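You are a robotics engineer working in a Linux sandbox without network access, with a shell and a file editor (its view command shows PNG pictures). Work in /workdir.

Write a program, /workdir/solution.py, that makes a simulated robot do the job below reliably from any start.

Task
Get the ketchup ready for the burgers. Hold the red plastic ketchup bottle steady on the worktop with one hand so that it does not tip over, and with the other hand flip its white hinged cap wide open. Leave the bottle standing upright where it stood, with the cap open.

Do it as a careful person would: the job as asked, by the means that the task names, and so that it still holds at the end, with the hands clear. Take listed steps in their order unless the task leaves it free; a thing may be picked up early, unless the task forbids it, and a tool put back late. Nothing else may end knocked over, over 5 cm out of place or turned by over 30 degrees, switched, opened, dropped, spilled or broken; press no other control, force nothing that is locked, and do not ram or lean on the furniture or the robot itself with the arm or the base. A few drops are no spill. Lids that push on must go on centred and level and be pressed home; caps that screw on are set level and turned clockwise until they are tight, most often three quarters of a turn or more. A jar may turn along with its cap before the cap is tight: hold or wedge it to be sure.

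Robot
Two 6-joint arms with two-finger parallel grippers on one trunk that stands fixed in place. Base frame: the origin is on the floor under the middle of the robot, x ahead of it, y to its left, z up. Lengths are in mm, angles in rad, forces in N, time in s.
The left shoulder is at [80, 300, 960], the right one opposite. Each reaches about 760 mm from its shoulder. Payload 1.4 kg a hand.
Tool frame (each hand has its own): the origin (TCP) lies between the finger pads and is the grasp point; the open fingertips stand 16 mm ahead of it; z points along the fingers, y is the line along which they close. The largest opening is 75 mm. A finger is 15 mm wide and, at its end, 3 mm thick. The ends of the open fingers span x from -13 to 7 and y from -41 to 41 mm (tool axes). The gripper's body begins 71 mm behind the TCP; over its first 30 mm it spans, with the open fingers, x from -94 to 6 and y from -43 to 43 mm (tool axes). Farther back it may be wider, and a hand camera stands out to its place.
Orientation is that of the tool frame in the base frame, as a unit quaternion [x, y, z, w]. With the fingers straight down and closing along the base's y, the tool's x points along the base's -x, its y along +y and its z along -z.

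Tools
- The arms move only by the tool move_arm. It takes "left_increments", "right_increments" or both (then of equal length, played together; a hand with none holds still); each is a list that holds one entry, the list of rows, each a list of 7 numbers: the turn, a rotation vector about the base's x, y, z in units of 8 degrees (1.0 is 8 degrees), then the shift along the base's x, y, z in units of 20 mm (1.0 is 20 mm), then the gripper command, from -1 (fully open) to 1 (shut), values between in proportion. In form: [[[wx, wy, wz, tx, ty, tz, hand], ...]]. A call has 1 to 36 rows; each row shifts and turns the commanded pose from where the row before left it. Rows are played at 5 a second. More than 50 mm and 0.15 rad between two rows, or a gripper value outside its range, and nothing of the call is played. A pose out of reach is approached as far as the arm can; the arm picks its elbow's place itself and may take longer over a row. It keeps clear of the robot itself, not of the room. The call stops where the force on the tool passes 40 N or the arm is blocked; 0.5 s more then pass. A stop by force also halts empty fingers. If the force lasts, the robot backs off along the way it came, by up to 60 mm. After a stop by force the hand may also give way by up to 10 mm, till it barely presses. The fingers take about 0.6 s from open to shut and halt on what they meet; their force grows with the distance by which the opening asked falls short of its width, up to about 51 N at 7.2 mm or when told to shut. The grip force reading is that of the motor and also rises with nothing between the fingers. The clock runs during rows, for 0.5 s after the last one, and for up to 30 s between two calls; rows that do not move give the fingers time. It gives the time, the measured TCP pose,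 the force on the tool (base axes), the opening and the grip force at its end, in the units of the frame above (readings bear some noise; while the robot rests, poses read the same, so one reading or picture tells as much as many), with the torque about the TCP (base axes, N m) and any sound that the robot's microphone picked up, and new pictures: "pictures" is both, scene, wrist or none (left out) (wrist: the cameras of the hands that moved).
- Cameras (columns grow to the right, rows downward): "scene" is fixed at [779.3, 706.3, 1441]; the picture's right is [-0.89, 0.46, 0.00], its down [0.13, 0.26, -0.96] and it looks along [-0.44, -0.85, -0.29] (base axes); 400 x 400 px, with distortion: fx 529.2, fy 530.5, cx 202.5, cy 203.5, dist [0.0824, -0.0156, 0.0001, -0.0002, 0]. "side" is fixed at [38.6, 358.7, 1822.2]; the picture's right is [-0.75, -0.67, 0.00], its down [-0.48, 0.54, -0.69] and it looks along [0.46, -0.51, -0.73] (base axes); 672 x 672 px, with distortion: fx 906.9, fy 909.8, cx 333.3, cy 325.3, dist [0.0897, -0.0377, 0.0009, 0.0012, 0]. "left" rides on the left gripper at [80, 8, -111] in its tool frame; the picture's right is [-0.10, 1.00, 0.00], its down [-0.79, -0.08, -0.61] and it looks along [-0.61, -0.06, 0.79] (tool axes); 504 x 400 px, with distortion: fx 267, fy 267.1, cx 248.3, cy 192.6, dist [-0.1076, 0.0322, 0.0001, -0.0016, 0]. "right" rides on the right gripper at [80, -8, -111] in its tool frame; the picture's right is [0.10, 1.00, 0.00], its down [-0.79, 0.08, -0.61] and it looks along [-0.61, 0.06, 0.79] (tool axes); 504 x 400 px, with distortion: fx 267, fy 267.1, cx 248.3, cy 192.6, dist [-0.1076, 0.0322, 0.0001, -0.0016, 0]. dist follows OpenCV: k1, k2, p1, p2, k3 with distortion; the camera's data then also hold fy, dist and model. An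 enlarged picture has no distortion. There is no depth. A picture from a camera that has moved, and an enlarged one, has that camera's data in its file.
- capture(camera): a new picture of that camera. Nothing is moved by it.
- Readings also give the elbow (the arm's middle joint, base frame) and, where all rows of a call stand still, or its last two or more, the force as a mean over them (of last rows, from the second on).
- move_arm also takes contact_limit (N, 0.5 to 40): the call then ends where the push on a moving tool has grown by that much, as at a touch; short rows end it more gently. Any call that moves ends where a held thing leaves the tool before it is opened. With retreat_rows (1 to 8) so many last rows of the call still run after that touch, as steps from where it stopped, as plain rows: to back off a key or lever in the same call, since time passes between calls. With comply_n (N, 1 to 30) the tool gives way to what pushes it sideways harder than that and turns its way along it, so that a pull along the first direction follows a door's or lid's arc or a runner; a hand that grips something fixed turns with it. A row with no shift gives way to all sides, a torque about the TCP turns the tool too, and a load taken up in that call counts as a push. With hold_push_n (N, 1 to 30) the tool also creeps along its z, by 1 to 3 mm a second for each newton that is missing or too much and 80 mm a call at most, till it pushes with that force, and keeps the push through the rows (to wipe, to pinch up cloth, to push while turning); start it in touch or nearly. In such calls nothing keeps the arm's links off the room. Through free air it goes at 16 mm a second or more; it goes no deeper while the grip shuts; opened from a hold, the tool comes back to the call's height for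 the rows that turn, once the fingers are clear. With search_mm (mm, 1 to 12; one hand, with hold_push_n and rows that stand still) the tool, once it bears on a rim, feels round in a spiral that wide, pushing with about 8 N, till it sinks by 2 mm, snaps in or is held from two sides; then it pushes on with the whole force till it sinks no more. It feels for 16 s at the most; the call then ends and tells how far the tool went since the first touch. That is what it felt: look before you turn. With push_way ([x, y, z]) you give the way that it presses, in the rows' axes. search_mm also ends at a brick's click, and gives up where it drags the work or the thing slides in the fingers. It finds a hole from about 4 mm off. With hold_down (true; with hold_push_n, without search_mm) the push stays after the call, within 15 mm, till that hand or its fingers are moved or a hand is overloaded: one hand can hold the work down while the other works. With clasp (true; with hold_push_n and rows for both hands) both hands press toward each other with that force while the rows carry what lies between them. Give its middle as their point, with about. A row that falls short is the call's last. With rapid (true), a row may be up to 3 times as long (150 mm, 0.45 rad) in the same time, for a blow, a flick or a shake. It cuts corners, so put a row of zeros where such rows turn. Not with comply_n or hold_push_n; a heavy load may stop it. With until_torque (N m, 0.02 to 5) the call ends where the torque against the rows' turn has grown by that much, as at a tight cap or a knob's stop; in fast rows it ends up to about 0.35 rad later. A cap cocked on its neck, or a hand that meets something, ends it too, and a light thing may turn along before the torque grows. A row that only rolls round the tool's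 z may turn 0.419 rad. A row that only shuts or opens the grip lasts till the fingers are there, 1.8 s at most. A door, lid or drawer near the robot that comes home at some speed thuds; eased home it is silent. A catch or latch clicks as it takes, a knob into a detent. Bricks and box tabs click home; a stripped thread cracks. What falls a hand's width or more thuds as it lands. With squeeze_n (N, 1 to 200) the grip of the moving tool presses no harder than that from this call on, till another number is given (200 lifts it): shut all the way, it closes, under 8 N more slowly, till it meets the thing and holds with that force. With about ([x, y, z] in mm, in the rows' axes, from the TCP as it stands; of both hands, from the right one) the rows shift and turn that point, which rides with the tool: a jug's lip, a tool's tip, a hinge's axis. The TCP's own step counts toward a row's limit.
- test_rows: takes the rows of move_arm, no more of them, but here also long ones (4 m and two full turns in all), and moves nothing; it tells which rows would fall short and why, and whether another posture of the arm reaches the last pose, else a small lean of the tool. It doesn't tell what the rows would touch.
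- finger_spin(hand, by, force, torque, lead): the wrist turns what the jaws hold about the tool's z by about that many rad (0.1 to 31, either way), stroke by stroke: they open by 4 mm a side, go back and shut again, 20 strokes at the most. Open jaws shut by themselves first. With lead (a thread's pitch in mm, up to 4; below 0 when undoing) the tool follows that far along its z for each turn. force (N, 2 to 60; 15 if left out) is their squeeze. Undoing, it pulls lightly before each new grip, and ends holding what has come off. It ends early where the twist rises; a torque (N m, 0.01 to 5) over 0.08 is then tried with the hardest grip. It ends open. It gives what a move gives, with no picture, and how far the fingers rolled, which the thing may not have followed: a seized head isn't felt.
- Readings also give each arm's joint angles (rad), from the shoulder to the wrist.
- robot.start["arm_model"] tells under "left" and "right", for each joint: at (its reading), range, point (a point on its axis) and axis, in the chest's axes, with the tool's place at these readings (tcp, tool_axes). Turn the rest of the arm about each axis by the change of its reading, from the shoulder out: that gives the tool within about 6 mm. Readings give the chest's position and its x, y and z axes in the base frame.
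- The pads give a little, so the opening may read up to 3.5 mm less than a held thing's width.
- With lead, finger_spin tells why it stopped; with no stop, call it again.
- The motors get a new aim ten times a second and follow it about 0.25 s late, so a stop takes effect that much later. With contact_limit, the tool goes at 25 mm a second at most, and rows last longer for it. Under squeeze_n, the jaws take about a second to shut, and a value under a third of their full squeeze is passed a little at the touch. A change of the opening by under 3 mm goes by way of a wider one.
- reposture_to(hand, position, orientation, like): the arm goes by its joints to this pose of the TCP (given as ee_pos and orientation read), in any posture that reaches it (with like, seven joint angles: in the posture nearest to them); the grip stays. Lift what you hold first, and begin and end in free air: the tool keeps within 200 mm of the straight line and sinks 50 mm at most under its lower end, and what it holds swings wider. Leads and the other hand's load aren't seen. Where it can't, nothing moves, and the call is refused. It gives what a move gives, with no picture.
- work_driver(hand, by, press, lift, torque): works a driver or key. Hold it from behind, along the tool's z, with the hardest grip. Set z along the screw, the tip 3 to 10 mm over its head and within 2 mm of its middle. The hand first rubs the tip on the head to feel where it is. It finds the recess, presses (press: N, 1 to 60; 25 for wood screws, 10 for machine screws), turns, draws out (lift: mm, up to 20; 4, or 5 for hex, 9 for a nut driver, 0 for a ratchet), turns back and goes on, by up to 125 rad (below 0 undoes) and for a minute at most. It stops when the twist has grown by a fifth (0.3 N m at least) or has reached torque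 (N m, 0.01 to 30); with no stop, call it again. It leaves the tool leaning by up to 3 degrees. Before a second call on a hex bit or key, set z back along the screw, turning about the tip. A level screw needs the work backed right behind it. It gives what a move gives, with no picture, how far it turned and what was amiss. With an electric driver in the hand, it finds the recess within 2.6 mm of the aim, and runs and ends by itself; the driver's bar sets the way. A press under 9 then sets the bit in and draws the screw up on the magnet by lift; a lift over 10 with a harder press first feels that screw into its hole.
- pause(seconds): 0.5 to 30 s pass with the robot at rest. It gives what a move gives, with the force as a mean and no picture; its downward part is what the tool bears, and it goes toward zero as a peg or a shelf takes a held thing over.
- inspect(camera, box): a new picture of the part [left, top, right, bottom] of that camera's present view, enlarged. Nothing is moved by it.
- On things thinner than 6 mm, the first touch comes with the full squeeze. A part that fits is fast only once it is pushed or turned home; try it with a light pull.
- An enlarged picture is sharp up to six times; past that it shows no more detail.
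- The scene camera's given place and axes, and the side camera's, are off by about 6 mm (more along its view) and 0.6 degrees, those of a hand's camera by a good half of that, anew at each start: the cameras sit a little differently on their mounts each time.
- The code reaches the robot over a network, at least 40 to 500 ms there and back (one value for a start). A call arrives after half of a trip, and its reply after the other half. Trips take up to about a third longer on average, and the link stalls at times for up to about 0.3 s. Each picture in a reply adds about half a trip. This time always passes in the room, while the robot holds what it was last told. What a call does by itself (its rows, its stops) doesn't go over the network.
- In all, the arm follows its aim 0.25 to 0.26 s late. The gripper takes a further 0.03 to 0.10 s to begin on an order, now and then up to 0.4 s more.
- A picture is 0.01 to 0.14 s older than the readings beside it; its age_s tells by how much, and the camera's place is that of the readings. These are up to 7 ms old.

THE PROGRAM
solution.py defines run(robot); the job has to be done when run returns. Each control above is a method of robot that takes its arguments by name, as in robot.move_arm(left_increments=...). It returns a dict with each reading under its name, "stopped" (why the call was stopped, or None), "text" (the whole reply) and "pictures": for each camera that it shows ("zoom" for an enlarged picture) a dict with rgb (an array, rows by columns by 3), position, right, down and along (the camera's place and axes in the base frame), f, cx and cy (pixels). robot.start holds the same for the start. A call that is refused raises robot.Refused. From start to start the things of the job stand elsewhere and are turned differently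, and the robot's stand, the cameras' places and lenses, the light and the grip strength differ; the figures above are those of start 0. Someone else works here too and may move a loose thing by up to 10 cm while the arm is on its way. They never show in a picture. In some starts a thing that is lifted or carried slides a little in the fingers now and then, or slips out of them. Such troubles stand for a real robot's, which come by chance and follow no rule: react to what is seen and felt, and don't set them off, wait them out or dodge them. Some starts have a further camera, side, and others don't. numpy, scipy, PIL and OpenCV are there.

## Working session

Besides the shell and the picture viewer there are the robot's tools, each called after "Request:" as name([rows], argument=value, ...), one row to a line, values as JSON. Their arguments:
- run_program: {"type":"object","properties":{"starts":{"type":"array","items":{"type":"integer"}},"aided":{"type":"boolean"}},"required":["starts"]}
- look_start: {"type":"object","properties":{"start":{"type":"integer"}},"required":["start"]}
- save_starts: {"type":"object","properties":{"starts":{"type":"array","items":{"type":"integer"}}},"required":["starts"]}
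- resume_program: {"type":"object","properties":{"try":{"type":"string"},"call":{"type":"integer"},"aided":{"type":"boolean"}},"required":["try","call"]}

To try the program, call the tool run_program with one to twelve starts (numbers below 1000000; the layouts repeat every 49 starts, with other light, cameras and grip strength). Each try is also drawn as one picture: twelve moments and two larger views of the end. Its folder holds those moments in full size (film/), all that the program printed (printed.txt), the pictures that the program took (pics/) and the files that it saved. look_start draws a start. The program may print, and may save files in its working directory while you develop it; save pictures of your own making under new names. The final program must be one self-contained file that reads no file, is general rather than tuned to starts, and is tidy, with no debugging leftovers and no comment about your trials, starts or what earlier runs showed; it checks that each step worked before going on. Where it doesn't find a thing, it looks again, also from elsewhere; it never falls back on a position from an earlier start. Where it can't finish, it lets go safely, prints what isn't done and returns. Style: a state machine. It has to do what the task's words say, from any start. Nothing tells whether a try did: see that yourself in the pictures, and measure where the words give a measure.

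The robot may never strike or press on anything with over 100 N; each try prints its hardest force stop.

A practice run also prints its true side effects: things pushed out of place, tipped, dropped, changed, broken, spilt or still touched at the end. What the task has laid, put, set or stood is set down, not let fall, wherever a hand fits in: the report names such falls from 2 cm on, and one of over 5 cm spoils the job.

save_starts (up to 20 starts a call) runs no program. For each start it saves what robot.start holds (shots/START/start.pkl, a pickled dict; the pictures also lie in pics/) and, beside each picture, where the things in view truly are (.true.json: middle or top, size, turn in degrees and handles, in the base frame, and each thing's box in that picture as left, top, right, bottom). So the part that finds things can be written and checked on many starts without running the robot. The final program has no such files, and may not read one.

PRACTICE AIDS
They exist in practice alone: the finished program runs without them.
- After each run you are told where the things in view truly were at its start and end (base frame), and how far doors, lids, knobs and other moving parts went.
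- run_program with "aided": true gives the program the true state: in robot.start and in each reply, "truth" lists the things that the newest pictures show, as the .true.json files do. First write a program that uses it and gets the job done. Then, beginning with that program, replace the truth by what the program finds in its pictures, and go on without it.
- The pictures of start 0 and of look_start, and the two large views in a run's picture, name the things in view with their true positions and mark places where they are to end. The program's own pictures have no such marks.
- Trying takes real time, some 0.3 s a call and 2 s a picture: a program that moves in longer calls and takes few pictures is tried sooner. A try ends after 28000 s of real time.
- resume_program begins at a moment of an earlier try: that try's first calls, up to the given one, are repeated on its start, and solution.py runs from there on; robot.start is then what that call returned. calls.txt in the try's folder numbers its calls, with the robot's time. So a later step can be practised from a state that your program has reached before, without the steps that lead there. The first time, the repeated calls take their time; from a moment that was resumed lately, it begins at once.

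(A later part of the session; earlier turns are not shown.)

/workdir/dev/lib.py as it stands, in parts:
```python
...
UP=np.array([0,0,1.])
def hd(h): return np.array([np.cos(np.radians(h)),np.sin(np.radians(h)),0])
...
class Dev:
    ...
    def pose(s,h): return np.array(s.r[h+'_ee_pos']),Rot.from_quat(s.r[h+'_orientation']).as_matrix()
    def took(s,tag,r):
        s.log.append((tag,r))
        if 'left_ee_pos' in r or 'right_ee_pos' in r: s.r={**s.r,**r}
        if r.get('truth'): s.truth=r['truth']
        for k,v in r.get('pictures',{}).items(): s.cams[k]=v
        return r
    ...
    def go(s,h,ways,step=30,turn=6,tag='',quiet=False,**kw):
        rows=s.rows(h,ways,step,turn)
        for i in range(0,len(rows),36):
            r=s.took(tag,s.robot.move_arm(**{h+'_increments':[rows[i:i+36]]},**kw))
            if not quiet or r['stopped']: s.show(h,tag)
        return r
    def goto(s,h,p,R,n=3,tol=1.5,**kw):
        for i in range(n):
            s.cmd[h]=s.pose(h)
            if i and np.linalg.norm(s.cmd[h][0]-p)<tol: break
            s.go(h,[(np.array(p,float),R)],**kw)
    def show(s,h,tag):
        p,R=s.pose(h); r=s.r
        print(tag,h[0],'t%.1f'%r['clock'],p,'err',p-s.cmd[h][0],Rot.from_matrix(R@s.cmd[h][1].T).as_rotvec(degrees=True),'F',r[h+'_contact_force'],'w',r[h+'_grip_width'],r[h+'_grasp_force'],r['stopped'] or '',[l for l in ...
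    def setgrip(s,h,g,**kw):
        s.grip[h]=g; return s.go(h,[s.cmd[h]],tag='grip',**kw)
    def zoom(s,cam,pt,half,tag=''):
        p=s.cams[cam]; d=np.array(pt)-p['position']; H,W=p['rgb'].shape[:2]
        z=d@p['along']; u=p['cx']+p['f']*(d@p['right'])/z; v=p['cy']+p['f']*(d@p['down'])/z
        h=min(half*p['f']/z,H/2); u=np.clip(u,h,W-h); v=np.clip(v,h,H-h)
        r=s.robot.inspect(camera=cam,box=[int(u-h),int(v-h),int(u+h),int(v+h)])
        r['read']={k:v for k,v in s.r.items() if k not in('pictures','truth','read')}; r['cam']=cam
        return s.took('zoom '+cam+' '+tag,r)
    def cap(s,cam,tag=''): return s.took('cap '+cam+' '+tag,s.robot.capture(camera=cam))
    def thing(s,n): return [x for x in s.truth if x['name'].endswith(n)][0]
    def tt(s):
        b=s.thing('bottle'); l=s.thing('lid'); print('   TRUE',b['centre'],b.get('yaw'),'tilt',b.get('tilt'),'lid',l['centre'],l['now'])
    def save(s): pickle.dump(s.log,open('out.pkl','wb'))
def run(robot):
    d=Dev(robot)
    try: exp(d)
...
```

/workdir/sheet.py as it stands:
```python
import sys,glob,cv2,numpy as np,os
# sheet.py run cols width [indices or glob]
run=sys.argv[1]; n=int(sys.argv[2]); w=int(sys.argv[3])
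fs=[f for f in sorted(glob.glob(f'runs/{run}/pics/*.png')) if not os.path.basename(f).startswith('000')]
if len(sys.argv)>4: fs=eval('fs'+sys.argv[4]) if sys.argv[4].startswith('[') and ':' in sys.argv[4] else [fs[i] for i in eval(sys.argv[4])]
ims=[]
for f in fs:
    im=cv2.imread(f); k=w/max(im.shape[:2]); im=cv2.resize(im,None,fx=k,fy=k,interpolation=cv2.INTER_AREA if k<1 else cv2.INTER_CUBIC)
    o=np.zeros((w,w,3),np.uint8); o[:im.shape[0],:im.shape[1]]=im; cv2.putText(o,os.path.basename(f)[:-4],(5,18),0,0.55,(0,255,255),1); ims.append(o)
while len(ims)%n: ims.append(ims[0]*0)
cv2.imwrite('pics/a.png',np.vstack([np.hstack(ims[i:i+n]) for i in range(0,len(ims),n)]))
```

View /workdir/pics/a.png

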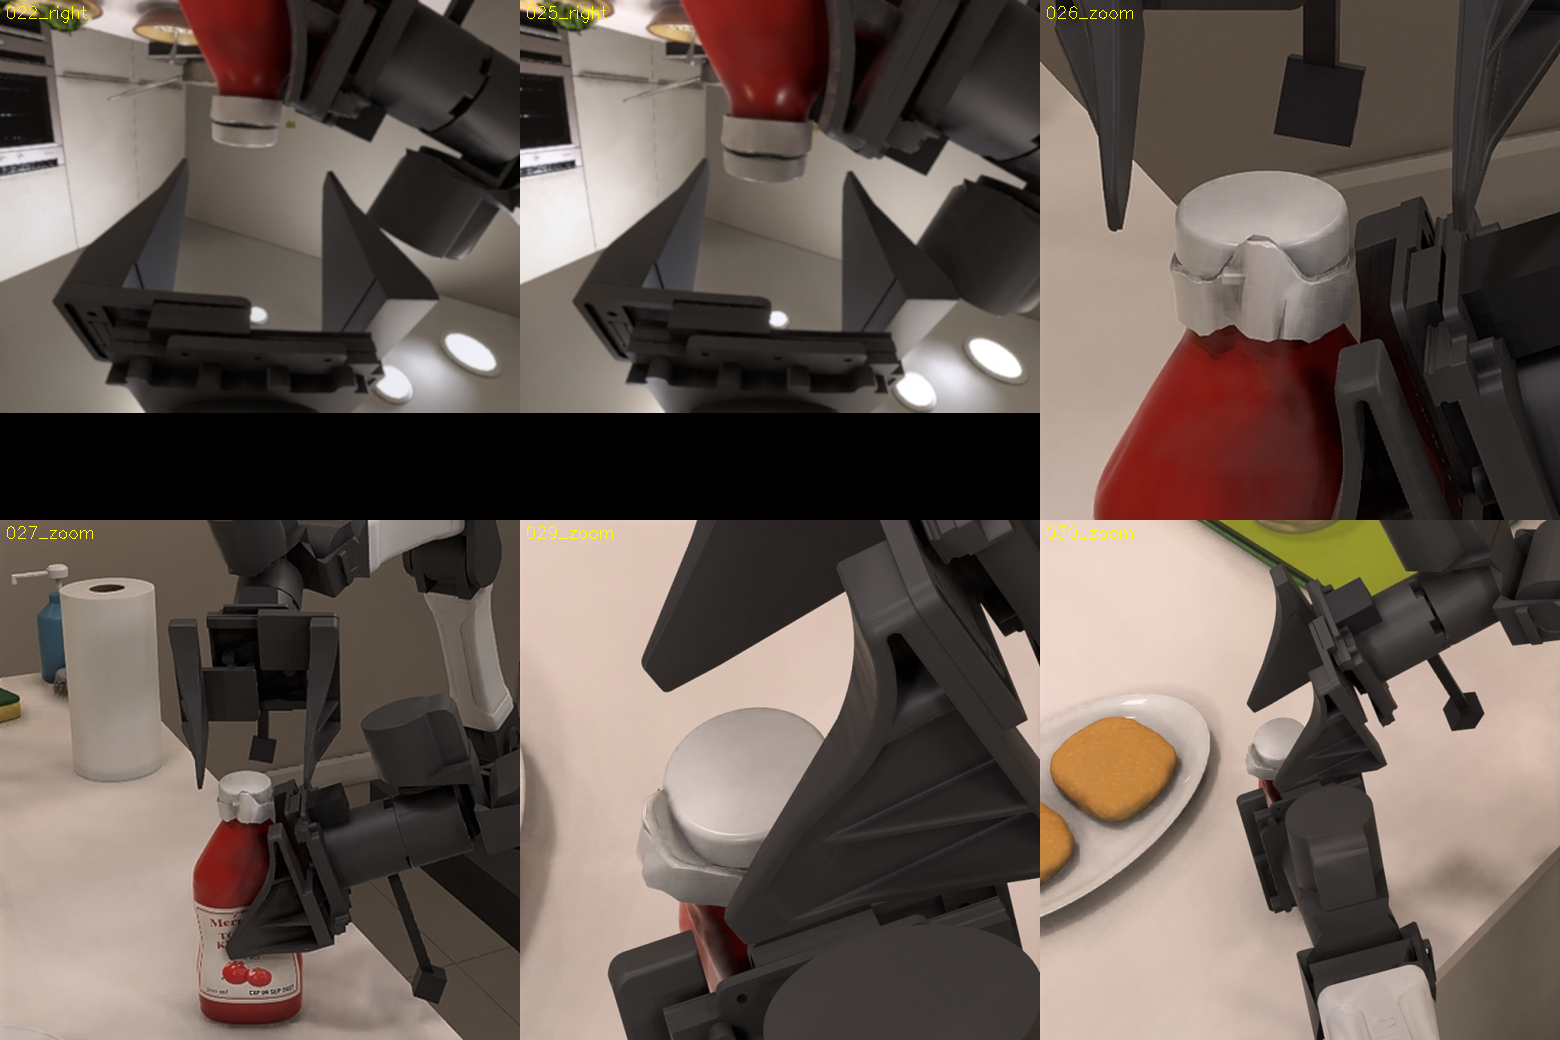

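```bash
cd /workdir; cat > dev/e3.py <<'E'
def exp(d):
    d.cap('scene')
    c=np.array([514,23,0.])
    p,R=d.pose('left')
    d.goto('left',p-5*R[:,1],R)
    d.cap('left')
    for f in (3,6,10,15,20,28,40):
        d.setgrip('left',1,squeeze_n=f); d.go('left',[d.cmd['left']]*5,tag=str(f))
        d.zoom('scene',c+1030*UP,120); print(d.thing('bottle'))
    d.setgrip('left',-1)
    d.zoom('scene',c+1030*UP,120); print(d.thing('bottle'))
    d.go('left',[(p-5*R[:,1]-100*hd(-27),R)],step=10)
    d.zoom('scene',c+1030*UP,120); print(d.thing('bottle'))
E
cat dev/lib.py dev/e3.py > solution.py
```

```text
(no output)
```

Request:
resume_program(try="006_start0", call=9, aided=true)

```text
start 0: the program ran to its end; ended at 57 s after 29 calls; force stops 0; side effects: ketchup tipped; ketchup was pushed out of place; picture: runs/008_start0/film.png
truly, at the start (base frame, mm): tomato ketchup bottle middle [514.0, 23.0, 1008.0], turned 153.0 degrees; tomato ketchup bottle flip lid middle [514.0, 23.0, 1110.0], turned to -0.0 degrees (shut 0.0, open 150.0); kitchen roll middle [478.0, -517.0, 1025.0], turned -60.0 degrees; bun top middle [731.0, 182.0, 931.0]
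truly, at the end (base frame, mm): tomato ketchup bottle middle [536.0, 58.0, 976.0]; tomato ketchup bottle flip lid middle [603.0, 117.0, 1022.0], turned to -0.0 degrees (shut 0.0, open 150.0); bun top middle [731.0, 69.0, 931.0]; serving platter middle [732.0, 125.0, 920.0], turned -90.0 degrees; bun top middle [731.0, 182.0, 931.0]
truly, parts that move: tomato ketchup bottle flip lid turns from 0 (shut) to 150 (open) degrees: -0 at the start, -0 to -0 on the way, -0 at the end
 [-3.0, 3.7, 1.1] w 47.6 11.0  
10 l t33.8 [ 511.2   22.8 1000.4] err [ 1.4  2.4 -0.4] [-1.   0.6  1.1] F [-3.0, 3.9, 0.0] w 47.6 11.2  
{'name': 'tomato ketchup bottle', 'centre': [518.0, 29.0, 1009.0], 'corners': [[555.0, 36.0, 1030.0], [498.0, 61.0, 1030.0], [478.0, 19.0, 912.0], [535.0, -8.0, 912.0]], 'top_z': 1126.0}
grip l t35.8 [ 511.2   22.9 1000.3] err [ 1.4  2.5 -0.5] [-1.   0.6  1.2] F [-2.4, 3.5, -0.1] w 47.6 10.8  
15 l t37.7 [ 511.4   22.8 1000.3] err [ 1.6  2.4 -0.5] [-1.   0.6  1.2] F [-2.4, 2.5, 0.3] w 47.6 11.9  
{'name': 'tomato ketchup bottle', 'centre': [518.0, 29.0, 1009.0], 'corners': [[555.0, 36.0, 1030.0], [498.0, 61.0, 1030.0], [478.0, 19.0, 912.0], [535.0, -8.0, 912.0]], 'top_z': 1125.0}
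grip l t40.0 [ 511.4   22.5 1000.3] err [ 1.6  2.1 -0.5] [-1.1  0.6  1.1] F [-3.3, 3.0, 0.2] w 45.7 17.2  
20 l t42.0 [ 511.4   22.5 1000.3] err [ 1.6  2.1 -0.5] [-1.1  0.6  1.1] F [-2.5, 2.1, 0.6] w 45.7 17.8  
{'name': 'tomato ketchup bottle', 'centre': [518.0, 29.0, 1009.0], 'corners': [[555.0, 36.0, 1030.0], [498.0, 61.0, 1030.0], [478.0, 19.0, 912.0], [535.0, -8.0, 912.0]], 'top_z': 1125.0}
grip l t44.4 [ 511.6   22.7 1000.4] err [ 1.8  2.3 -0.4] [-1.2  0.7  1.3] F [-3.2, 3.4, -1.0] w 44.1 24.9  
28 l t46.3 [ 511.6   22.8 1000.2] err [ 1.8  2.4 -0.6] [-1.2  0.7  1.3] F [-2.8, 3.6, -0.2] w 43.9 24.1  
{'name': 'tomato ketchup bottle', 'centre': [518.0, 29.0, 1009.0], 'corners': [[556.0, 35.0, 1030.0], [498.0, 61.0, 1030.0], [477.0, 19.0, 912.0], [535.0, -8.0, 912.0]], 'top_z': 1126.0}
grip l t48.2 [ 511.4   22.3 1000.1] err [ 1.6  1.9 -0.7] [-1.3  0.8  1. ] F [-2.0, 1.5, 1.1] w 41.6 37.0  
40 l t50.1 [ 511.6   22.6 1000.2] err [ 1.8  2.2 -0.6] [-1.2  0.8  1.1] F [-2.9, 2.8, -0.1] w 41.3 36.6  
{'name': 'tomato ketchup bottle', 'centre': [518.0, 28.0, 1009.0], 'corners': [[556.0, 35.0, 1030.0], [498.0, 61.0, 1030.0], [477.0, 19.0, 912.0], [536.0, -8.0, 942.0]], 'top_z': 1125.0}
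grip l t52.1 [511.4  22.5 999.9] err [ 1.6  2.1 -0.9] [-0.3  0.3  1.2] F [-2.0, 2.0, -0.6] w 75.2 0.0  
{'name': 'tomato ketchup bottle', 'centre': [521.0, 36.0, 1008.0], 'corners': [[561.0, 42.0, 1028.0], [504.0, 72.0, 1028.0], [477.0, 20.0, 914.0], [533.0, -9.0, 914.0]], 'top_z': 1114.0}
 l t55.9 [422.5  63.  993.5] err [ 1.6 -2.3 -7.1] [0.8 1.2 0.1] F [4.2, -1.9, 0.1] w 75.2 0.0  
{'name': 'tomato ketchup bottle', 'centre': [545.0, 69.0, 1001.0], 'corners': [[603.0, 109.0, 1073.0], [578.0, 134.0, 1070.0], [472.0, 35.0, 932.0], [524.0, -9.0, 931.0]], 'top_z': 1090.0}
```

```bash
cd /workdir; r=$(ls runs | tail -1); cut -c1-200 runs/$r/printed.txt | grep -v ^grip | head -12; python3 sheet.py $r 5 380 '[-9:]'
```

```text
 l t19.9 [ 511.    22.4 1000.5] err [ 1.   2.5 -0.1] [-0.  -0.1  0. ] F [-3.6, 5.8, -1.5] w 75.0 0.0  
 l t21.0 [ 509.8   20.4 1000.8] err [-0.2  0.5  0.2] [ 0.1 -0.1 -0.1] F [-2.2, 3.6, -0.3] w 75.0 0.1  
3 l t26.3 [ 510.7   22.6 1000.1] err [ 0.9  2.2 -0.7] [-0.9  0.6  1.2] F [-2.0, 3.3, -0.4] w 49.0 5.5  
{'name': 'tomato ketchup bottle', 'centre': [517.0, 29.0, 1008.0], 'corners': [[555.0, 35.0, 1030.0], [497.0, 61.0, 1030.0], [478.0, 19.0, 912.0], [534.0, -8.0, 912.0]], 'top_z': 1125.0}
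6 l t29.9 [ 511.    22.7 1000.3] err [ 1.2  2.3 -0.5] [-0.9  0.6  1.2] F [-1.6, 2.9, 0.3] w 49.0 5.8  
{'name': 'tomato ketchup bottle', 'centre': [517.0, 29.0, 1008.0], 'corners': [[555.0, 35.0, 1030.0], [497.0, 61.0, 1030.0], [478.0, 19.0, 912.0], [534.0, -8.0, 912.0]], 'top_z': 1126.0}
10 l t33.8 [ 511.2   22.8 1000.4] err [ 1.4  2.4 -0.4] [-1.   0.6  1.1] F [-3.0, 3.9, 0.0] w 47.6 11.2  
{'name': 'tomato ketchup bottle', 'centre': [518.0, 29.0, 1009.0], 'corners': [[555.0, 36.0, 1030.0], [498.0, 61.0, 1030.0], [478.0, 19.0, 912.0], [535.0, -8.0, 912.0]], 'top_z': 1126.0}
15 l t37.7 [ 511.4   22.8 1000.3] err [ 1.6  2.4 -0.5] [-1.   0.6  1.2] F [-2.4, 2.5, 0.3] w 47.6 11.9  
{'name': 'tomato ketchup bottle', 'centre': [518.0, 29.0, 1009.0], 'corners': [[555.0, 36.0, 1030.0], [498.0, 61.0, 1030.0], [478.0, 19.0, 912.0], [535.0, -8.0, 912.0]], 'top_z': 1125.0}
20 l t42.0 [ 511.4   22.5 1000.3] err [ 1.6  2.1 -0.5] [-1.1  0.6  1.1] F [-2.5, 2.1, 0.6] w 45.7 17.8  
{'name': 'tomato ketchup bottle', 'centre': [518.0, 29.0, 1009.0], 'corners': [[555.0, 36.0, 1030.0], [498.0, 61.0, 1030.0], [478.0, 19.0, 912.0], [535.0, -8.0, 912.0]], 'top_z': 1125.0}
```

View /workdir/pics/a.png

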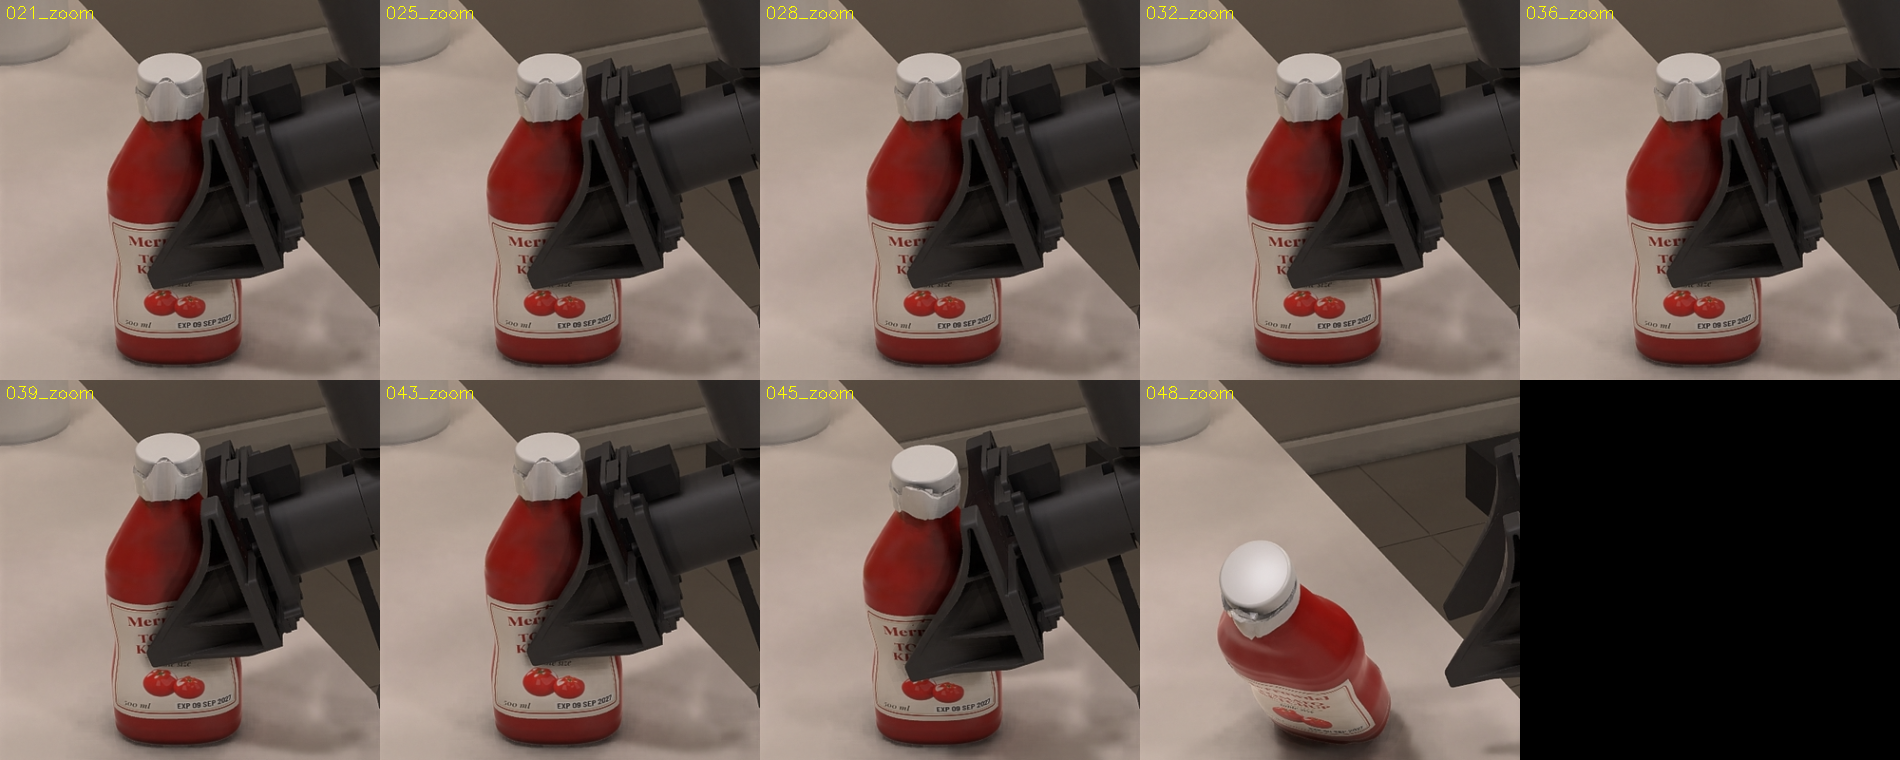

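```bash
cd /workdir; python3 - <<'E'
s=open('dev/lib.py').read()
i=s.index("    def tt(s):"); j=s.index("    def save")
s=s[:i]+"""    def tt(s):
        b=s.thing('bottle'); l=s.thing('lid'); I=lambda v:[int(x) for x in v]
        print('   TRUE t%.1f w%.1f'%(s.r['clock'],s.r['left_grip_width']),I(b['centre']),b.get('yaw','SOFT'),b.get('tilt',b.get('top_z')),'lid',I(l['centre']),'piv',I(l['pivot']),'tab',I(l['handles'][0]),l['now'])
    def width(s,h,w,**kw): return s.setgrip(h,float(np.clip(1-2*w/75,-1,1)),**kw)
"""+s[j:]
open('dev/lib.py','w').write(s)
E
cat > dev/e4.py <<'E'
def exp(d):
    d.cap('scene');d.cap('side')
    c=np.array([514,23,0.])
    p,R=d.pose('left')
    d.goto('left',p-6*R[:,1]-6*hd(-27),R)
    d.cap('left')
    for w in (66,62,58,54,50,46,50,54,58,62,66,75):
        d.width('left',w,quiet=True)
        d.cap('left'); d.tt()
    for i in range(3):
        d.took('p',d.robot.pause(seconds=2)); d.cap('left'); d.tt()
E
cat dev/lib.py dev/e4.py > solution.py
```

```text
(no output)
```

Request:
resume_program(try="006_start0", call=9, aided=true)

```text
start 0: the program ran to its end; ended at 60 s after 36 calls; force stops 0; side effects: ketchup is still touched; picture: runs/009_start0/film.png
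truly, at the start (base frame, mm): tomato ketchup bottle middle [514.0, 23.0, 1008.0], turned 153.0 degrees; tomato ketchup bottle flip lid middle [514.0, 23.0, 1110.0], turned to -0.0 degrees (shut 0.0, open 150.0); kitchen roll middle [478.0, -517.0, 1025.0], turned -60.0 degrees; bun top middle [731.0, 182.0, 931.0]
truly, at the end (base frame, mm): tomato ketchup bottle middle [519.0, 35.0, 1009.0]; tomato ketchup bottle flip lid middle [525.0, 49.0, 1108.0], turned to -0.0 degrees (shut 0.0, open 150.0); bun top middle [731.0, 69.0, 931.0]; serving platter middle [732.0, 125.0, 920.0], turned -90.0 degrees; bun top middle [731.0, 182.0, 931.0]
truly, parts that move: tomato ketchup bottle flip lid turns from 0 (shut) to 150 (open) degrees: -0 at the start, -0 to 0.2 on the way, -0 at the end
 l t20.5 [508.1  24.1 995. ] err [ 3.9  2.3 -5.6] [0.5 0.6 0.1] F [6.1, -0.4, -0.9] w 75.0 0.0  
 l t21.6 [503.7  20.9 998. ] err [-0.5 -0.9 -2.6] [ 0.1  0.3 -0.2] F [1.1, 0.3, -1.3] w 75.0 0.1  
 l t22.7 [ 503.4   21.2 1000.8] err [-0.8 -0.6  0.2] [-0.2  0.  -0.1] F [4.0, -2.7, 0.0] w 75.0 0.0  
   TRUE t24.6 w65.9 [514, 23, 1008] 153.0 0 lid [514, 23, 1110] piv [505, 5, 1107] tab [524, 43, 1107] -0.0
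   TRUE t26.9 w61.9 [514, 23, 1008] 153.0 0 lid [514, 23, 1110] piv [505, 5, 1107] tab [524, 43, 1107] -0.0
   TRUE t29.1 w57.9 [514, 23, 1008] 153.0 0 lid [514, 23, 1110] piv [505, 5, 1107] tab [524, 43, 1107] -0.0
   TRUE t31.3 w53.8 [514, 23, 1008] 153.0 0 lid [514, 23, 1110] piv [505, 5, 1107] tab [524, 43, 1107] -0.0
   TRUE t33.5 w49.9 [514, 23, 1008] 153.0 0 lid [514, 23, 1110] piv [505, 5, 1107] tab [524, 43, 1107] -0.0
   TRUE t35.6 w47.5 [514, 24, 1009] SOFT 1129.0 lid [514, 26, 1110] piv [505, 8, 1106] tab [524, 45, 1106] -0.0
   TRUE t37.9 w50.1 [515, 26, 1009] SOFT 1123.0 lid [515, 30, 1109] piv [507, 11, 1106] tab [525, 49, 1105] -0.0
   TRUE t39.8 w54.2 [515, 28, 1009] SOFT 1123.0 lid [517, 34, 1109] piv [508, 15, 1107] tab [527, 53, 1104] -0.0
   TRUE t41.6 w58.2 [516, 30, 1009] SOFT 1125.0 lid [519, 37, 1109] piv [510, 19, 1107] tab [528, 57, 1104] -0.0
   TRUE t43.9 w62.3 [517, 31, 1009] SOFT 1121.0 lid [521, 39, 1109] piv [512, 21, 1107] tab [530, 59, 1103] -0.0
   TRUE t46.1 w66.5 [518, 32, 1009] SOFT 1119.0 lid [522, 43, 1109] piv [513, 24, 1107] tab [531, 62, 1103] -0.0
   TRUE t48.1 w74.9 [519, 35, 1009] SOFT 1119.0 lid [525, 49, 1108] piv [516, 31, 1108] tab [534, 68, 1102] 0.0
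   TRUE t51.9 w74.9 [519, 35, 1009] SOFT 1123.0 lid [525, 49, 1108] piv [516, 30, 1108] tab [534, 68, 1102] -0.0
   TRUE t55.5 w74.9 [519, 35, 1009] SOFT 1120.0 lid [525, 49, 1108] piv [516, 31, 1108] tab [534, 68, 1102] -0.0
   TRUE t59.0 w74.9 [519, 35, 1009] SOFT 1119.0 lid [525, 49, 1108] piv [516, 30, 1107] tab [534, 68, 1102] -0.0
```

```bash
cd /workdir; r=$(ls runs | tail -1); python3 sheet.py $r 4 400 '[-16:]'
```

```text
(no output)
```

View /workdir/pics/a.png

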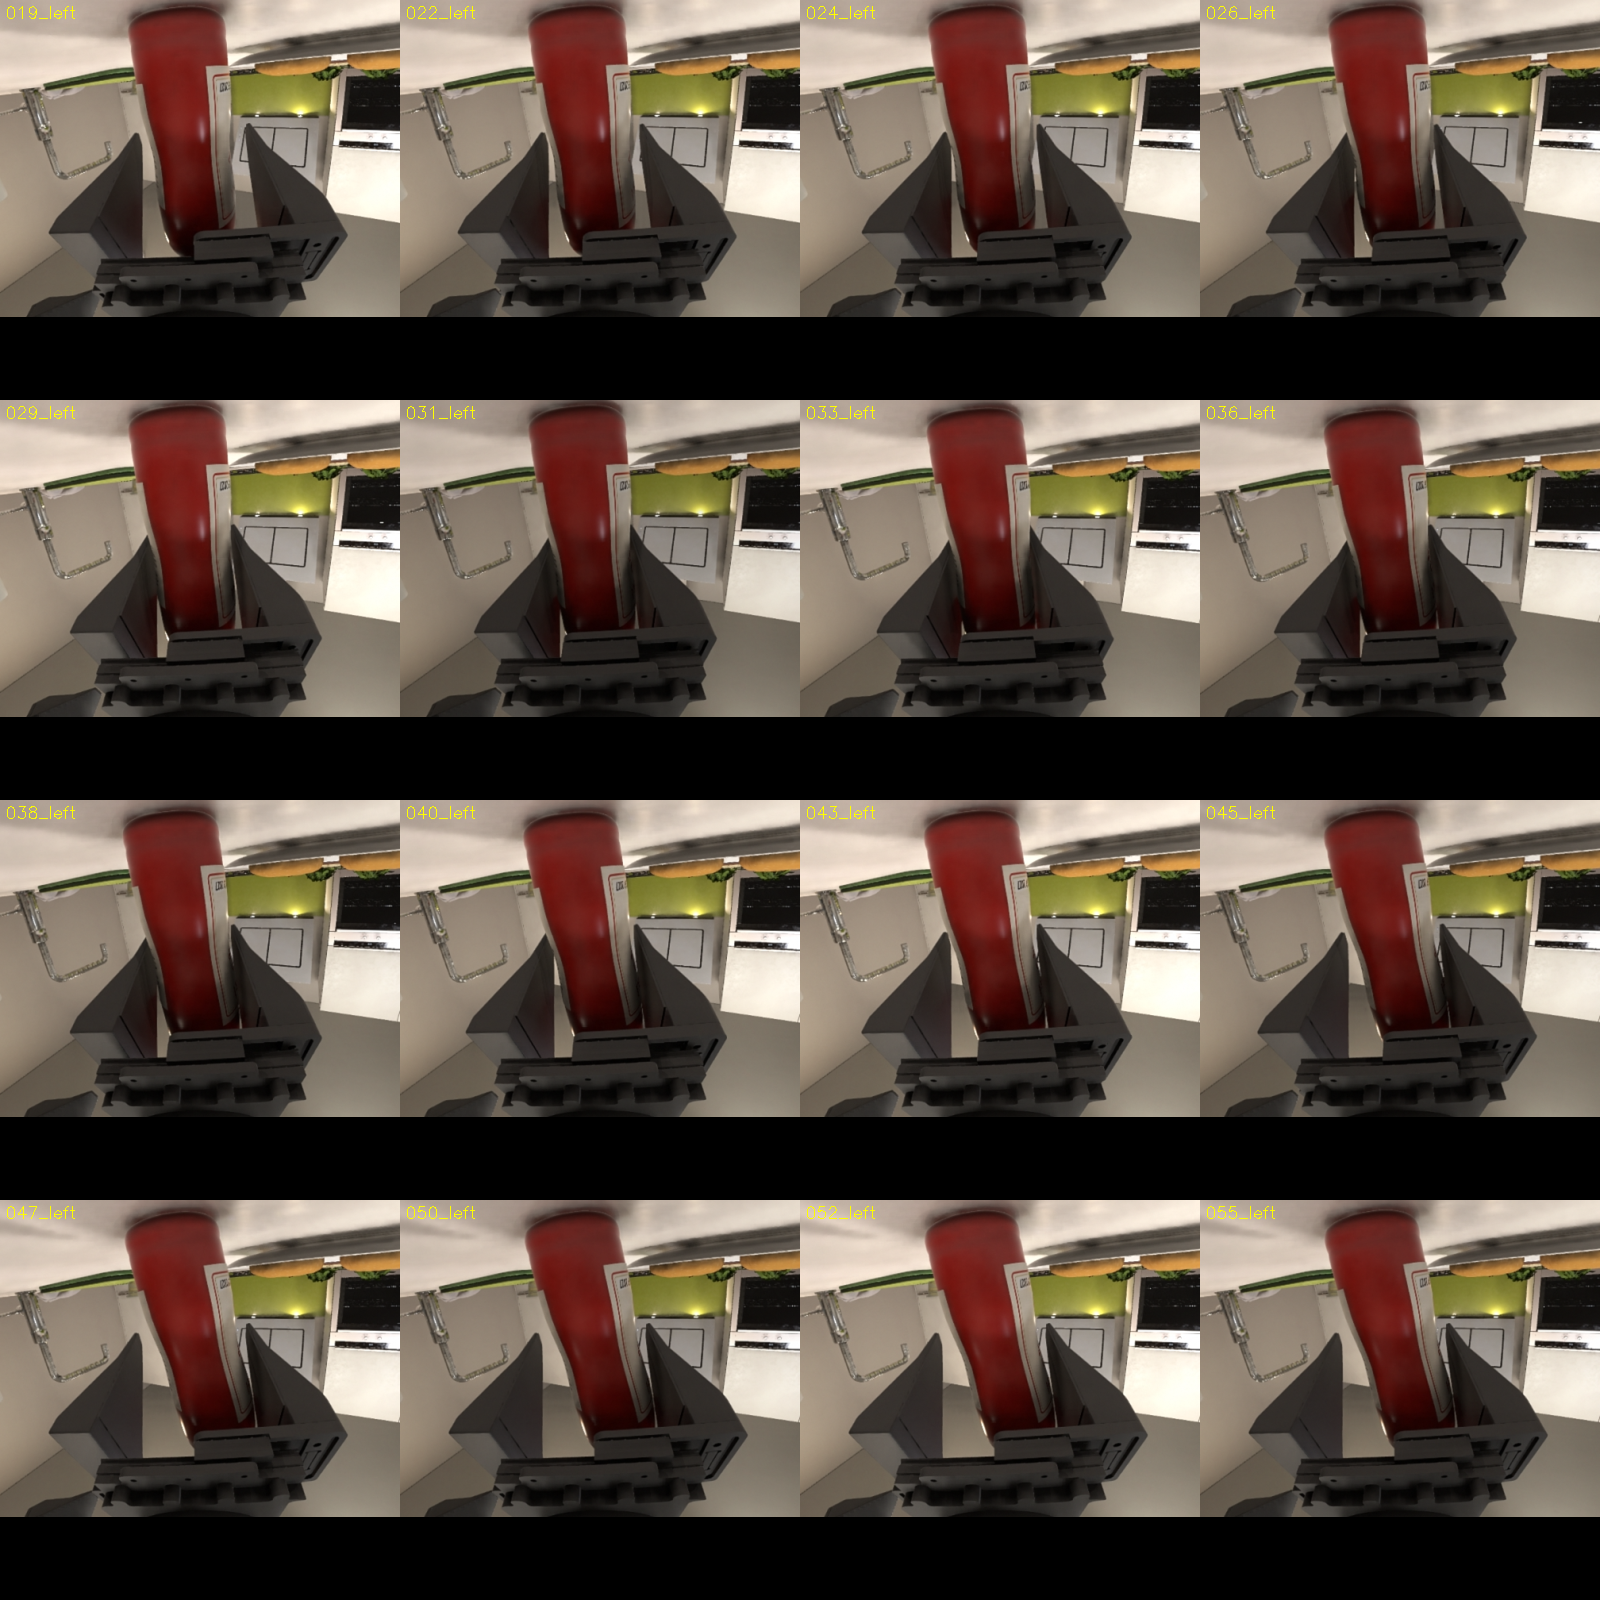

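```bash
cd /workdir; cat > dev/e5.py <<'E'
def exp(d):
    d.cap('scene');d.cap('side')
    c=np.array([514,23,0.])
    p,R=d.pose('left')
    for s in (-10,-16,-20,-24,-28,-20,-6):
        d.goto('left',p+s*R[:,1]-6*hd(-27),R,n=1,step=2)
        d.cap('left'); d.tt()
    for i in range(3):
        d.took('p',d.robot.pause(seconds=2)); d.cap('left'); d.tt()
E
cat dev/lib.py dev/e5.py > solution.py
```

```text
(no output)
```

Request:
resume_program(try="006_start0", call=9, aided=true)

```text
start 0: the program ran to its end; ended at 49 s after 22 calls; force stops 0; side effects: ketchup is still touched; picture: runs/010_start0/film.png
truly, at the start (base frame, mm): tomato ketchup bottle middle [514.0, 23.0, 1008.0], turned 153.0 degrees; tomato ketchup bottle flip lid middle [514.0, 23.0, 1110.0], turned to -0.0 degrees (shut 0.0, open 150.0); kitchen roll middle [478.0, -517.0, 1025.0], turned -60.0 degrees; bun top middle [731.0, 182.0, 931.0]
truly, at the end (base frame, mm): tomato ketchup bottle middle [520.0, 31.0, 1009.0]; tomato ketchup bottle flip lid middle [527.0, 41.0, 1109.0], turned to -0.0 degrees (shut 0.0, open 150.0); bun top middle [731.0, 69.0, 931.0]; serving platter middle [732.0, 125.0, 920.0], turned -90.0 degrees; bun top middle [731.0, 182.0, 931.0]
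truly, parts that move: tomato ketchup bottle flip lid turns from 0 (shut) to 150 (open) degrees: -0 at the start, -0 to 0.1 on the way, -0 at the end
 l t21.5 [ 508.2   19.  1000.3] err [ 5.8  0.8 -0.3] [ 0.1 -0.  -0.2] F [4.2, 0.3, -0.5] w 75.0 0.0  
   TRUE t21.5 w75.0 [514, 23, 1008] 153.0 0 lid [514, 23, 1110] piv [505, 5, 1107] tab [524, 43, 1107] -0.0
 l t24.2 [498.8  13.7 993.1] err [-0.9  0.9 -7.5] [ 0.7  0.9 -0.2] F [3.7, -1.6, 0.2] w 75.0 0.0  
   TRUE t24.2 w75.0 [514, 23, 1008] 153.0 0 lid [514, 23, 1110] piv [505, 5, 1107] tab [524, 43, 1107] -0.0
 l t26.8 [495.9  10.  997.1] err [-2.   0.7 -3.4] [-0.   0.5  0.2] F [2.4, -1.8, -0.7] w 75.0 0.0  
   TRUE t26.8 w75.0 [514, 23, 1008] 153.0 0 lid [514, 23, 1110] piv [505, 5, 1107] tab [524, 43, 1107] -0.0
 l t29.0 [496.7  12.5 996.6] err [ 0.6  6.8 -3.9] [0.5 0.3 1.4] F [0.5, 2.2, -2.6] w 75.0 0.0  
   TRUE t29.0 w75.0 [515, 26, 1008] SOFT 1124.0 lid [517, 29, 1109] piv [508, 11, 1106] tab [526, 48, 1105] 0.1
 l t31.7 [496.4  13.3 996. ] err [ 2.1 11.2 -4.5] [1.  1.  2.2] F [-1.0, 6.2, -3.4] w 75.0 0.0  
   TRUE t31.7 w75.0 [516, 29, 1009] SOFT 1117.0 lid [518, 36, 1109] piv [509, 17, 1107] tab [527, 55, 1104] -0.0
 l t34.2 [497.4  12.3 996.5] err [-0.5  3.  -4. ] [0.5 0.9 1.1] F [-2.2, 4.8, -1.6] w 75.0 0.2  
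   TRUE t34.2 w75.0 [517, 27, 1009] SOFT 1118.0 lid [519, 33, 1109] piv [510, 14, 1107] tab [529, 52, 1104] -0.0
 l t37.3 [502.1  17.4 997.1] err [-2.1 -4.4 -3.5] [-0.1  1.1 -0.7] F [-1.1, 2.8, -1.1] w 75.0 0.3  
   TRUE t37.3 w75.0 [520, 32, 1009] SOFT 1117.0 lid [527, 42, 1109] piv [518, 23, 1108] tab [536, 60, 1103] -0.0
   TRUE t40.8 w75.0 [520, 31, 1009] SOFT 1115.0 lid [527, 41, 1109] piv [518, 23, 1108] tab [536, 60, 1103] -0.0
   TRUE t44.4 w75.0 [520, 31, 1009] SOFT 1115.0 lid [527, 41, 1109] piv [518, 23, 1108] tab [536, 60, 1103] -0.0
   TRUE t47.9 w75.0 [520, 31, 1009] SOFT 1115.0 lid [527, 41, 1109] piv [518, 22, 1108] tab [536, 60, 1103] -0.0
```

```bash
cd /workdir; r=$(ls runs | tail -1); python3 sheet.py $r 3 480 '[-8:-2]'
```

```text
(no output)
```

View /workdir/pics/a.png

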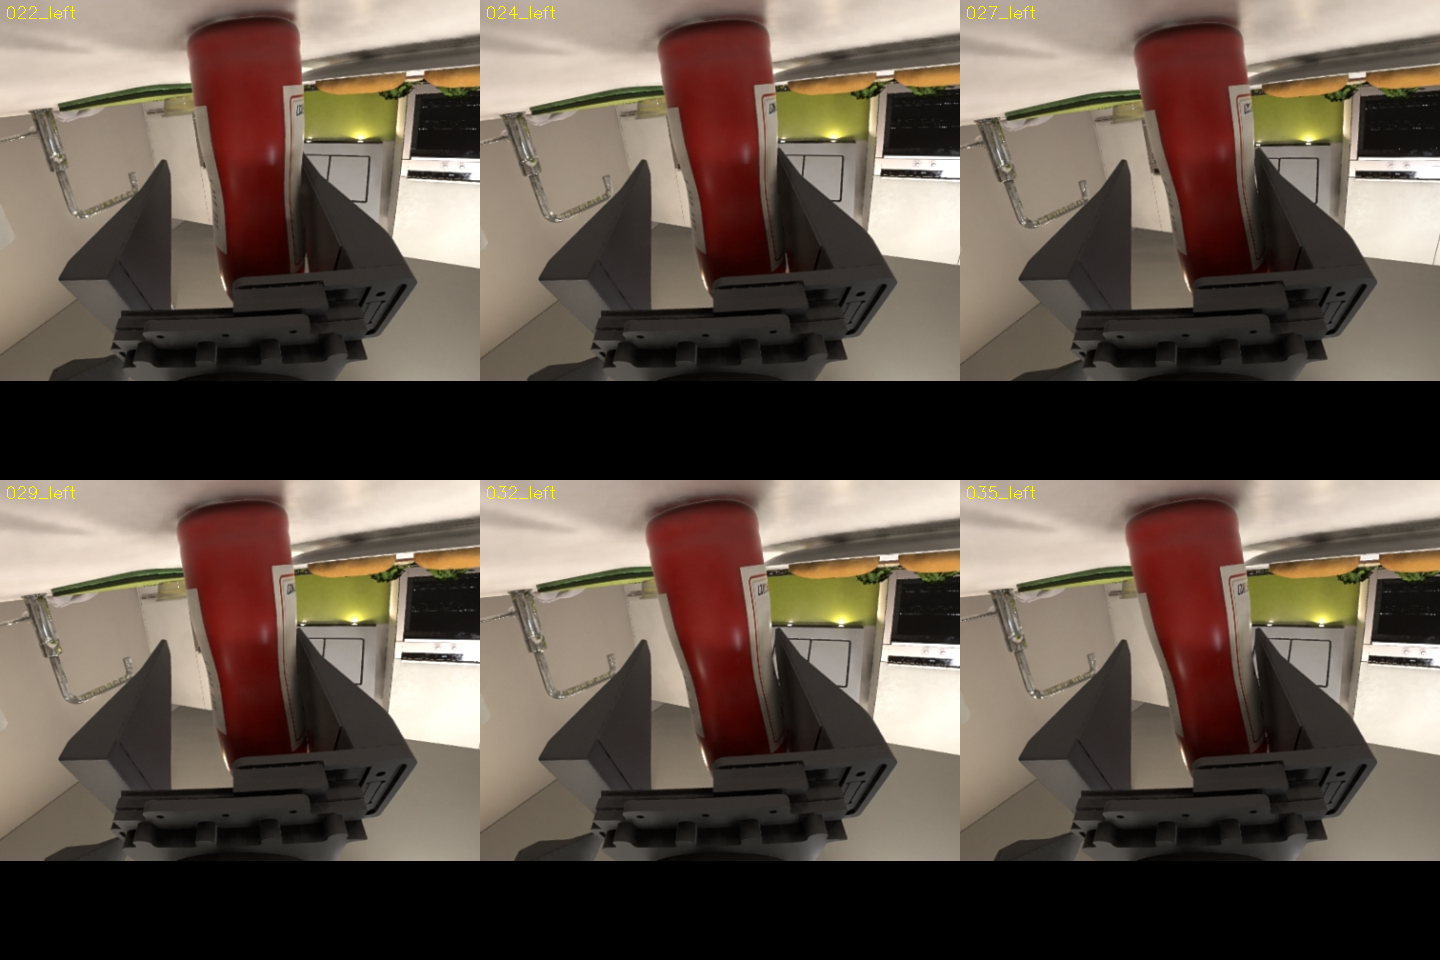

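View /workdir/runs/008_start0/film.png

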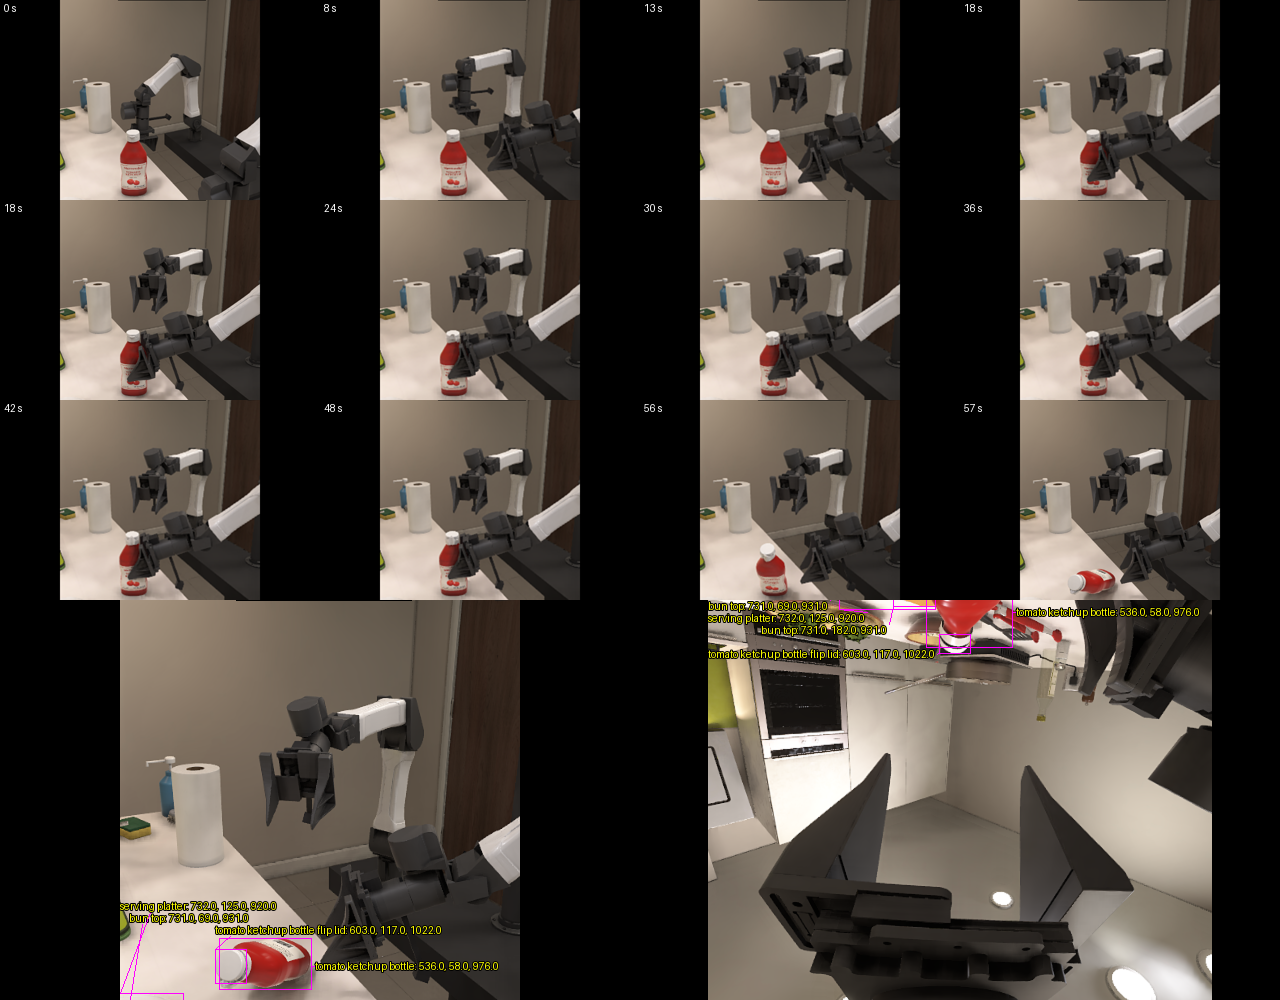

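```bash
cd /workdir; cat > dev/e6.py <<'E'
def exp(d):
    d.grip['left']=1
    d.cap('scene');d.cap('side')
    c=np.array([518,32,1115.])
    p,R=d.pose('right')
    d.width('right',58)
    d.goto('right',p-5.5*R[:,1]-7*UP,R,tol=1)
    d.zoom('scene',c,60); d.cap('right'); d.tt()
    d.setgrip('right',1,squeeze_n=25)
    d.zoom('scene',c,60); d.cap('right'); d.tt()
    d.cmd['right']=d.pose('right'); p,R=d.pose('right'); t=hd(63)
    def arc(a):
        a=np.radians(a); return p+(20*np.cos(a)-4*np.sin(a)-20)*t+(20*np.sin(a)+4*np.cos(a)-4)*UP
    for a in (10,20,30,45,60,90):
        d.go('right',[(arc(a),R)],step=2,tag=str(a)); d.show('left','')
        d.zoom('scene',c,60); d.tt()
E
cat dev/lib.py dev/e6.py > solution.py
```

```text
(no output)
```

Request:
resume_program(try="007_start0", call=19, aided=true)

```text
start 0: the program ran to its end; ended at 54 s after 22 calls; force stops 0; side effects: ketchup is still touched; picture: runs/011_start0/film.png
truly, at the start (base frame, mm): tomato ketchup bottle middle [514.0, 23.0, 1008.0], turned 153.0 degrees; tomato ketchup bottle flip lid middle [514.0, 23.0, 1110.0], turned to -0.0 degrees (shut 0.0, open 150.0); kitchen roll middle [478.0, -517.0, 1025.0], turned -60.0 degrees; bun top middle [731.0, 182.0, 931.0]
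truly, at the end (base frame, mm): tomato ketchup bottle middle [516.0, 28.0, 1009.0]; tomato ketchup bottle flip lid middle [518.0, 32.0, 1109.0], turned to -0.0 degrees (shut 0.0, open 150.0); bun top middle [731.0, 69.0, 931.0]; serving platter middle [732.0, 125.0, 920.0], turned -90.0 degrees; bun top middle [731.0, 182.0, 931.0]
truly, parts that move: tomato ketchup bottle flip lid turns from 0 (shut) to 150 (open) degrees: -0 at the start, -0 to -0 on the way, -0 at the end
0.1] [-0.1 -0.  -0.5] F [-1.3, -2.0, -1.7] w 58.0 0.0  
 r t33.6 [ 521.3   34.2 1116.8] err [-2.2  3.4  6.1] [ 0.6 -0.3  0.1] F [3.0, 2.8, 3.5] w 58.0 0.1  
 r t34.8 [ 523.6   31.4 1110.2] err [ 0.1  0.6 -0.5] [ 0.3 -0.   0. ] F [6.2, 2.3, 3.8] w 58.0 0.1  
   TRUE t34.8 w41.2 [516, 28, 1009] SOFT 1123.0 lid [518, 32, 1109] piv [509, 14, 1106] tab [528, 51, 1105] -0.0
grip r t39.1 [ 528.3   31.3 1118. ] err [ 4.7 -0.1  7.8] [ 0.8 -1.8 -0. ] F [3.2, 2.7, 2.0] w 0.0 39.0  
   TRUE t39.1 w41.2 [516, 28, 1009] SOFT 1123.0 lid [518, 33, 1109] piv [509, 14, 1107] tab [528, 52, 1105] -0.0
10 r t41.6 [ 525.7   30.7 1118.2] err [-2.1  0.3 -3.2] [-0.2  0.8  0.3] F [-3.8, -1.2, -1.6] w 0.0 39.6  
 l t41.6 [512.   23.6 999.9] err [ 0.  -0.1 -0.3] [-0.2  0.2  0.1] F [-2.6, 2.5, 0.1] w 41.2 35.4  
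   TRUE t41.6 w41.2 [516, 28, 1009] SOFT 1124.0 lid [518, 32, 1109] piv [509, 14, 1106] tab [528, 51, 1105] -0.0
20 r t43.6 [ 525.1   29.5 1118.7] err [-2.   0.5 -5.9] [-0.4  1.1  0.3] F [-0.8, 0.0, -2.4] w 0.0 39.2  
 l t43.6 [512.   23.6 999.8] err [ 0.  -0.1 -0.4] [-0.2  0.2  0.1] F [-2.8, 1.6, 0.2] w 41.2 35.5  
   TRUE t43.6 w41.2 [516, 28, 1009] SOFT 1124.0 lid [518, 32, 1109] piv [509, 14, 1107] tab [528, 51, 1105] -0.0
30 r t45.7 [ 524.5   28.8 1118.8] err [-1.7  1.7 -8.7] [-0.5  1.4  0.4] F [0.4, 0.9, -0.5] w 0.0 38.7  
 l t45.7 [511.9  23.6 999.7] err [-0.1 -0.1 -0.5] [-0.2  0.2  0.1] F [-2.2, 1.0, 0.2] w 41.2 35.8  
   TRUE t45.7 w41.2 [516, 28, 1009] SOFT 1123.0 lid [518, 32, 1109] piv [509, 14, 1106] tab [528, 51, 1105] -0.0
45 r t47.8 [ 523.3   26.5 1119.4] err [ -1.1   2.9 -11.6] [-0.7  1.9  0.5] F [2.9, 2.3, 1.5] w 0.0 39.1  
 l t47.8 [512.   23.7 999.7] err [ 0.   0.  -0.5] [-0.1  0.2  0.2] F [-2.1, 1.6, 0.2] w 41.2 35.7  
   TRUE t47.8 w41.2 [516, 28, 1009] SOFT 1123.0 lid [518, 33, 1109] piv [509, 14, 1107] tab [528, 52, 1105] -0.0
60 r t50.0 [ 523.2   22.6 1119.7] err [  1.    3.3 -13.6] [-0.9  2.2  0.3] F [3.7, 3.0, 1.9] w 0.0 39.1  
 l t50.0 [512.   23.7 999.7] err [ 0.   0.  -0.5] [-0.1  0.2  0.2] F [-2.2, 1.1, 1.0] w 41.2 35.5  
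   TRUE t50.0 w41.2 [516, 28, 1009] SOFT 1123.0 lid [519, 33, 1109] piv [509, 14, 1107] tab [528, 52, 1105] -0.0
90 r t53.0 [ 518.8   11.4 1120.3] err [  1.4   1.5 -13.7] [-1.   2.1 -0.1] F [5.3, 3.5, 2.5] w 0.0 39.5  
 l t53.0 [511.7  23.7 999.7] err [-0.3  0.  -0.5] [-0.1  0.2  0.2] F [-1.8, 1.7, 0.8] w 41.2 35.8  
   TRUE t53.0 w41.2 [516, 27, 1009] SOFT 1122.0 lid [518, 32, 1109] piv [509, 13, 1107] tab [528, 51, 1105] -0.0
```

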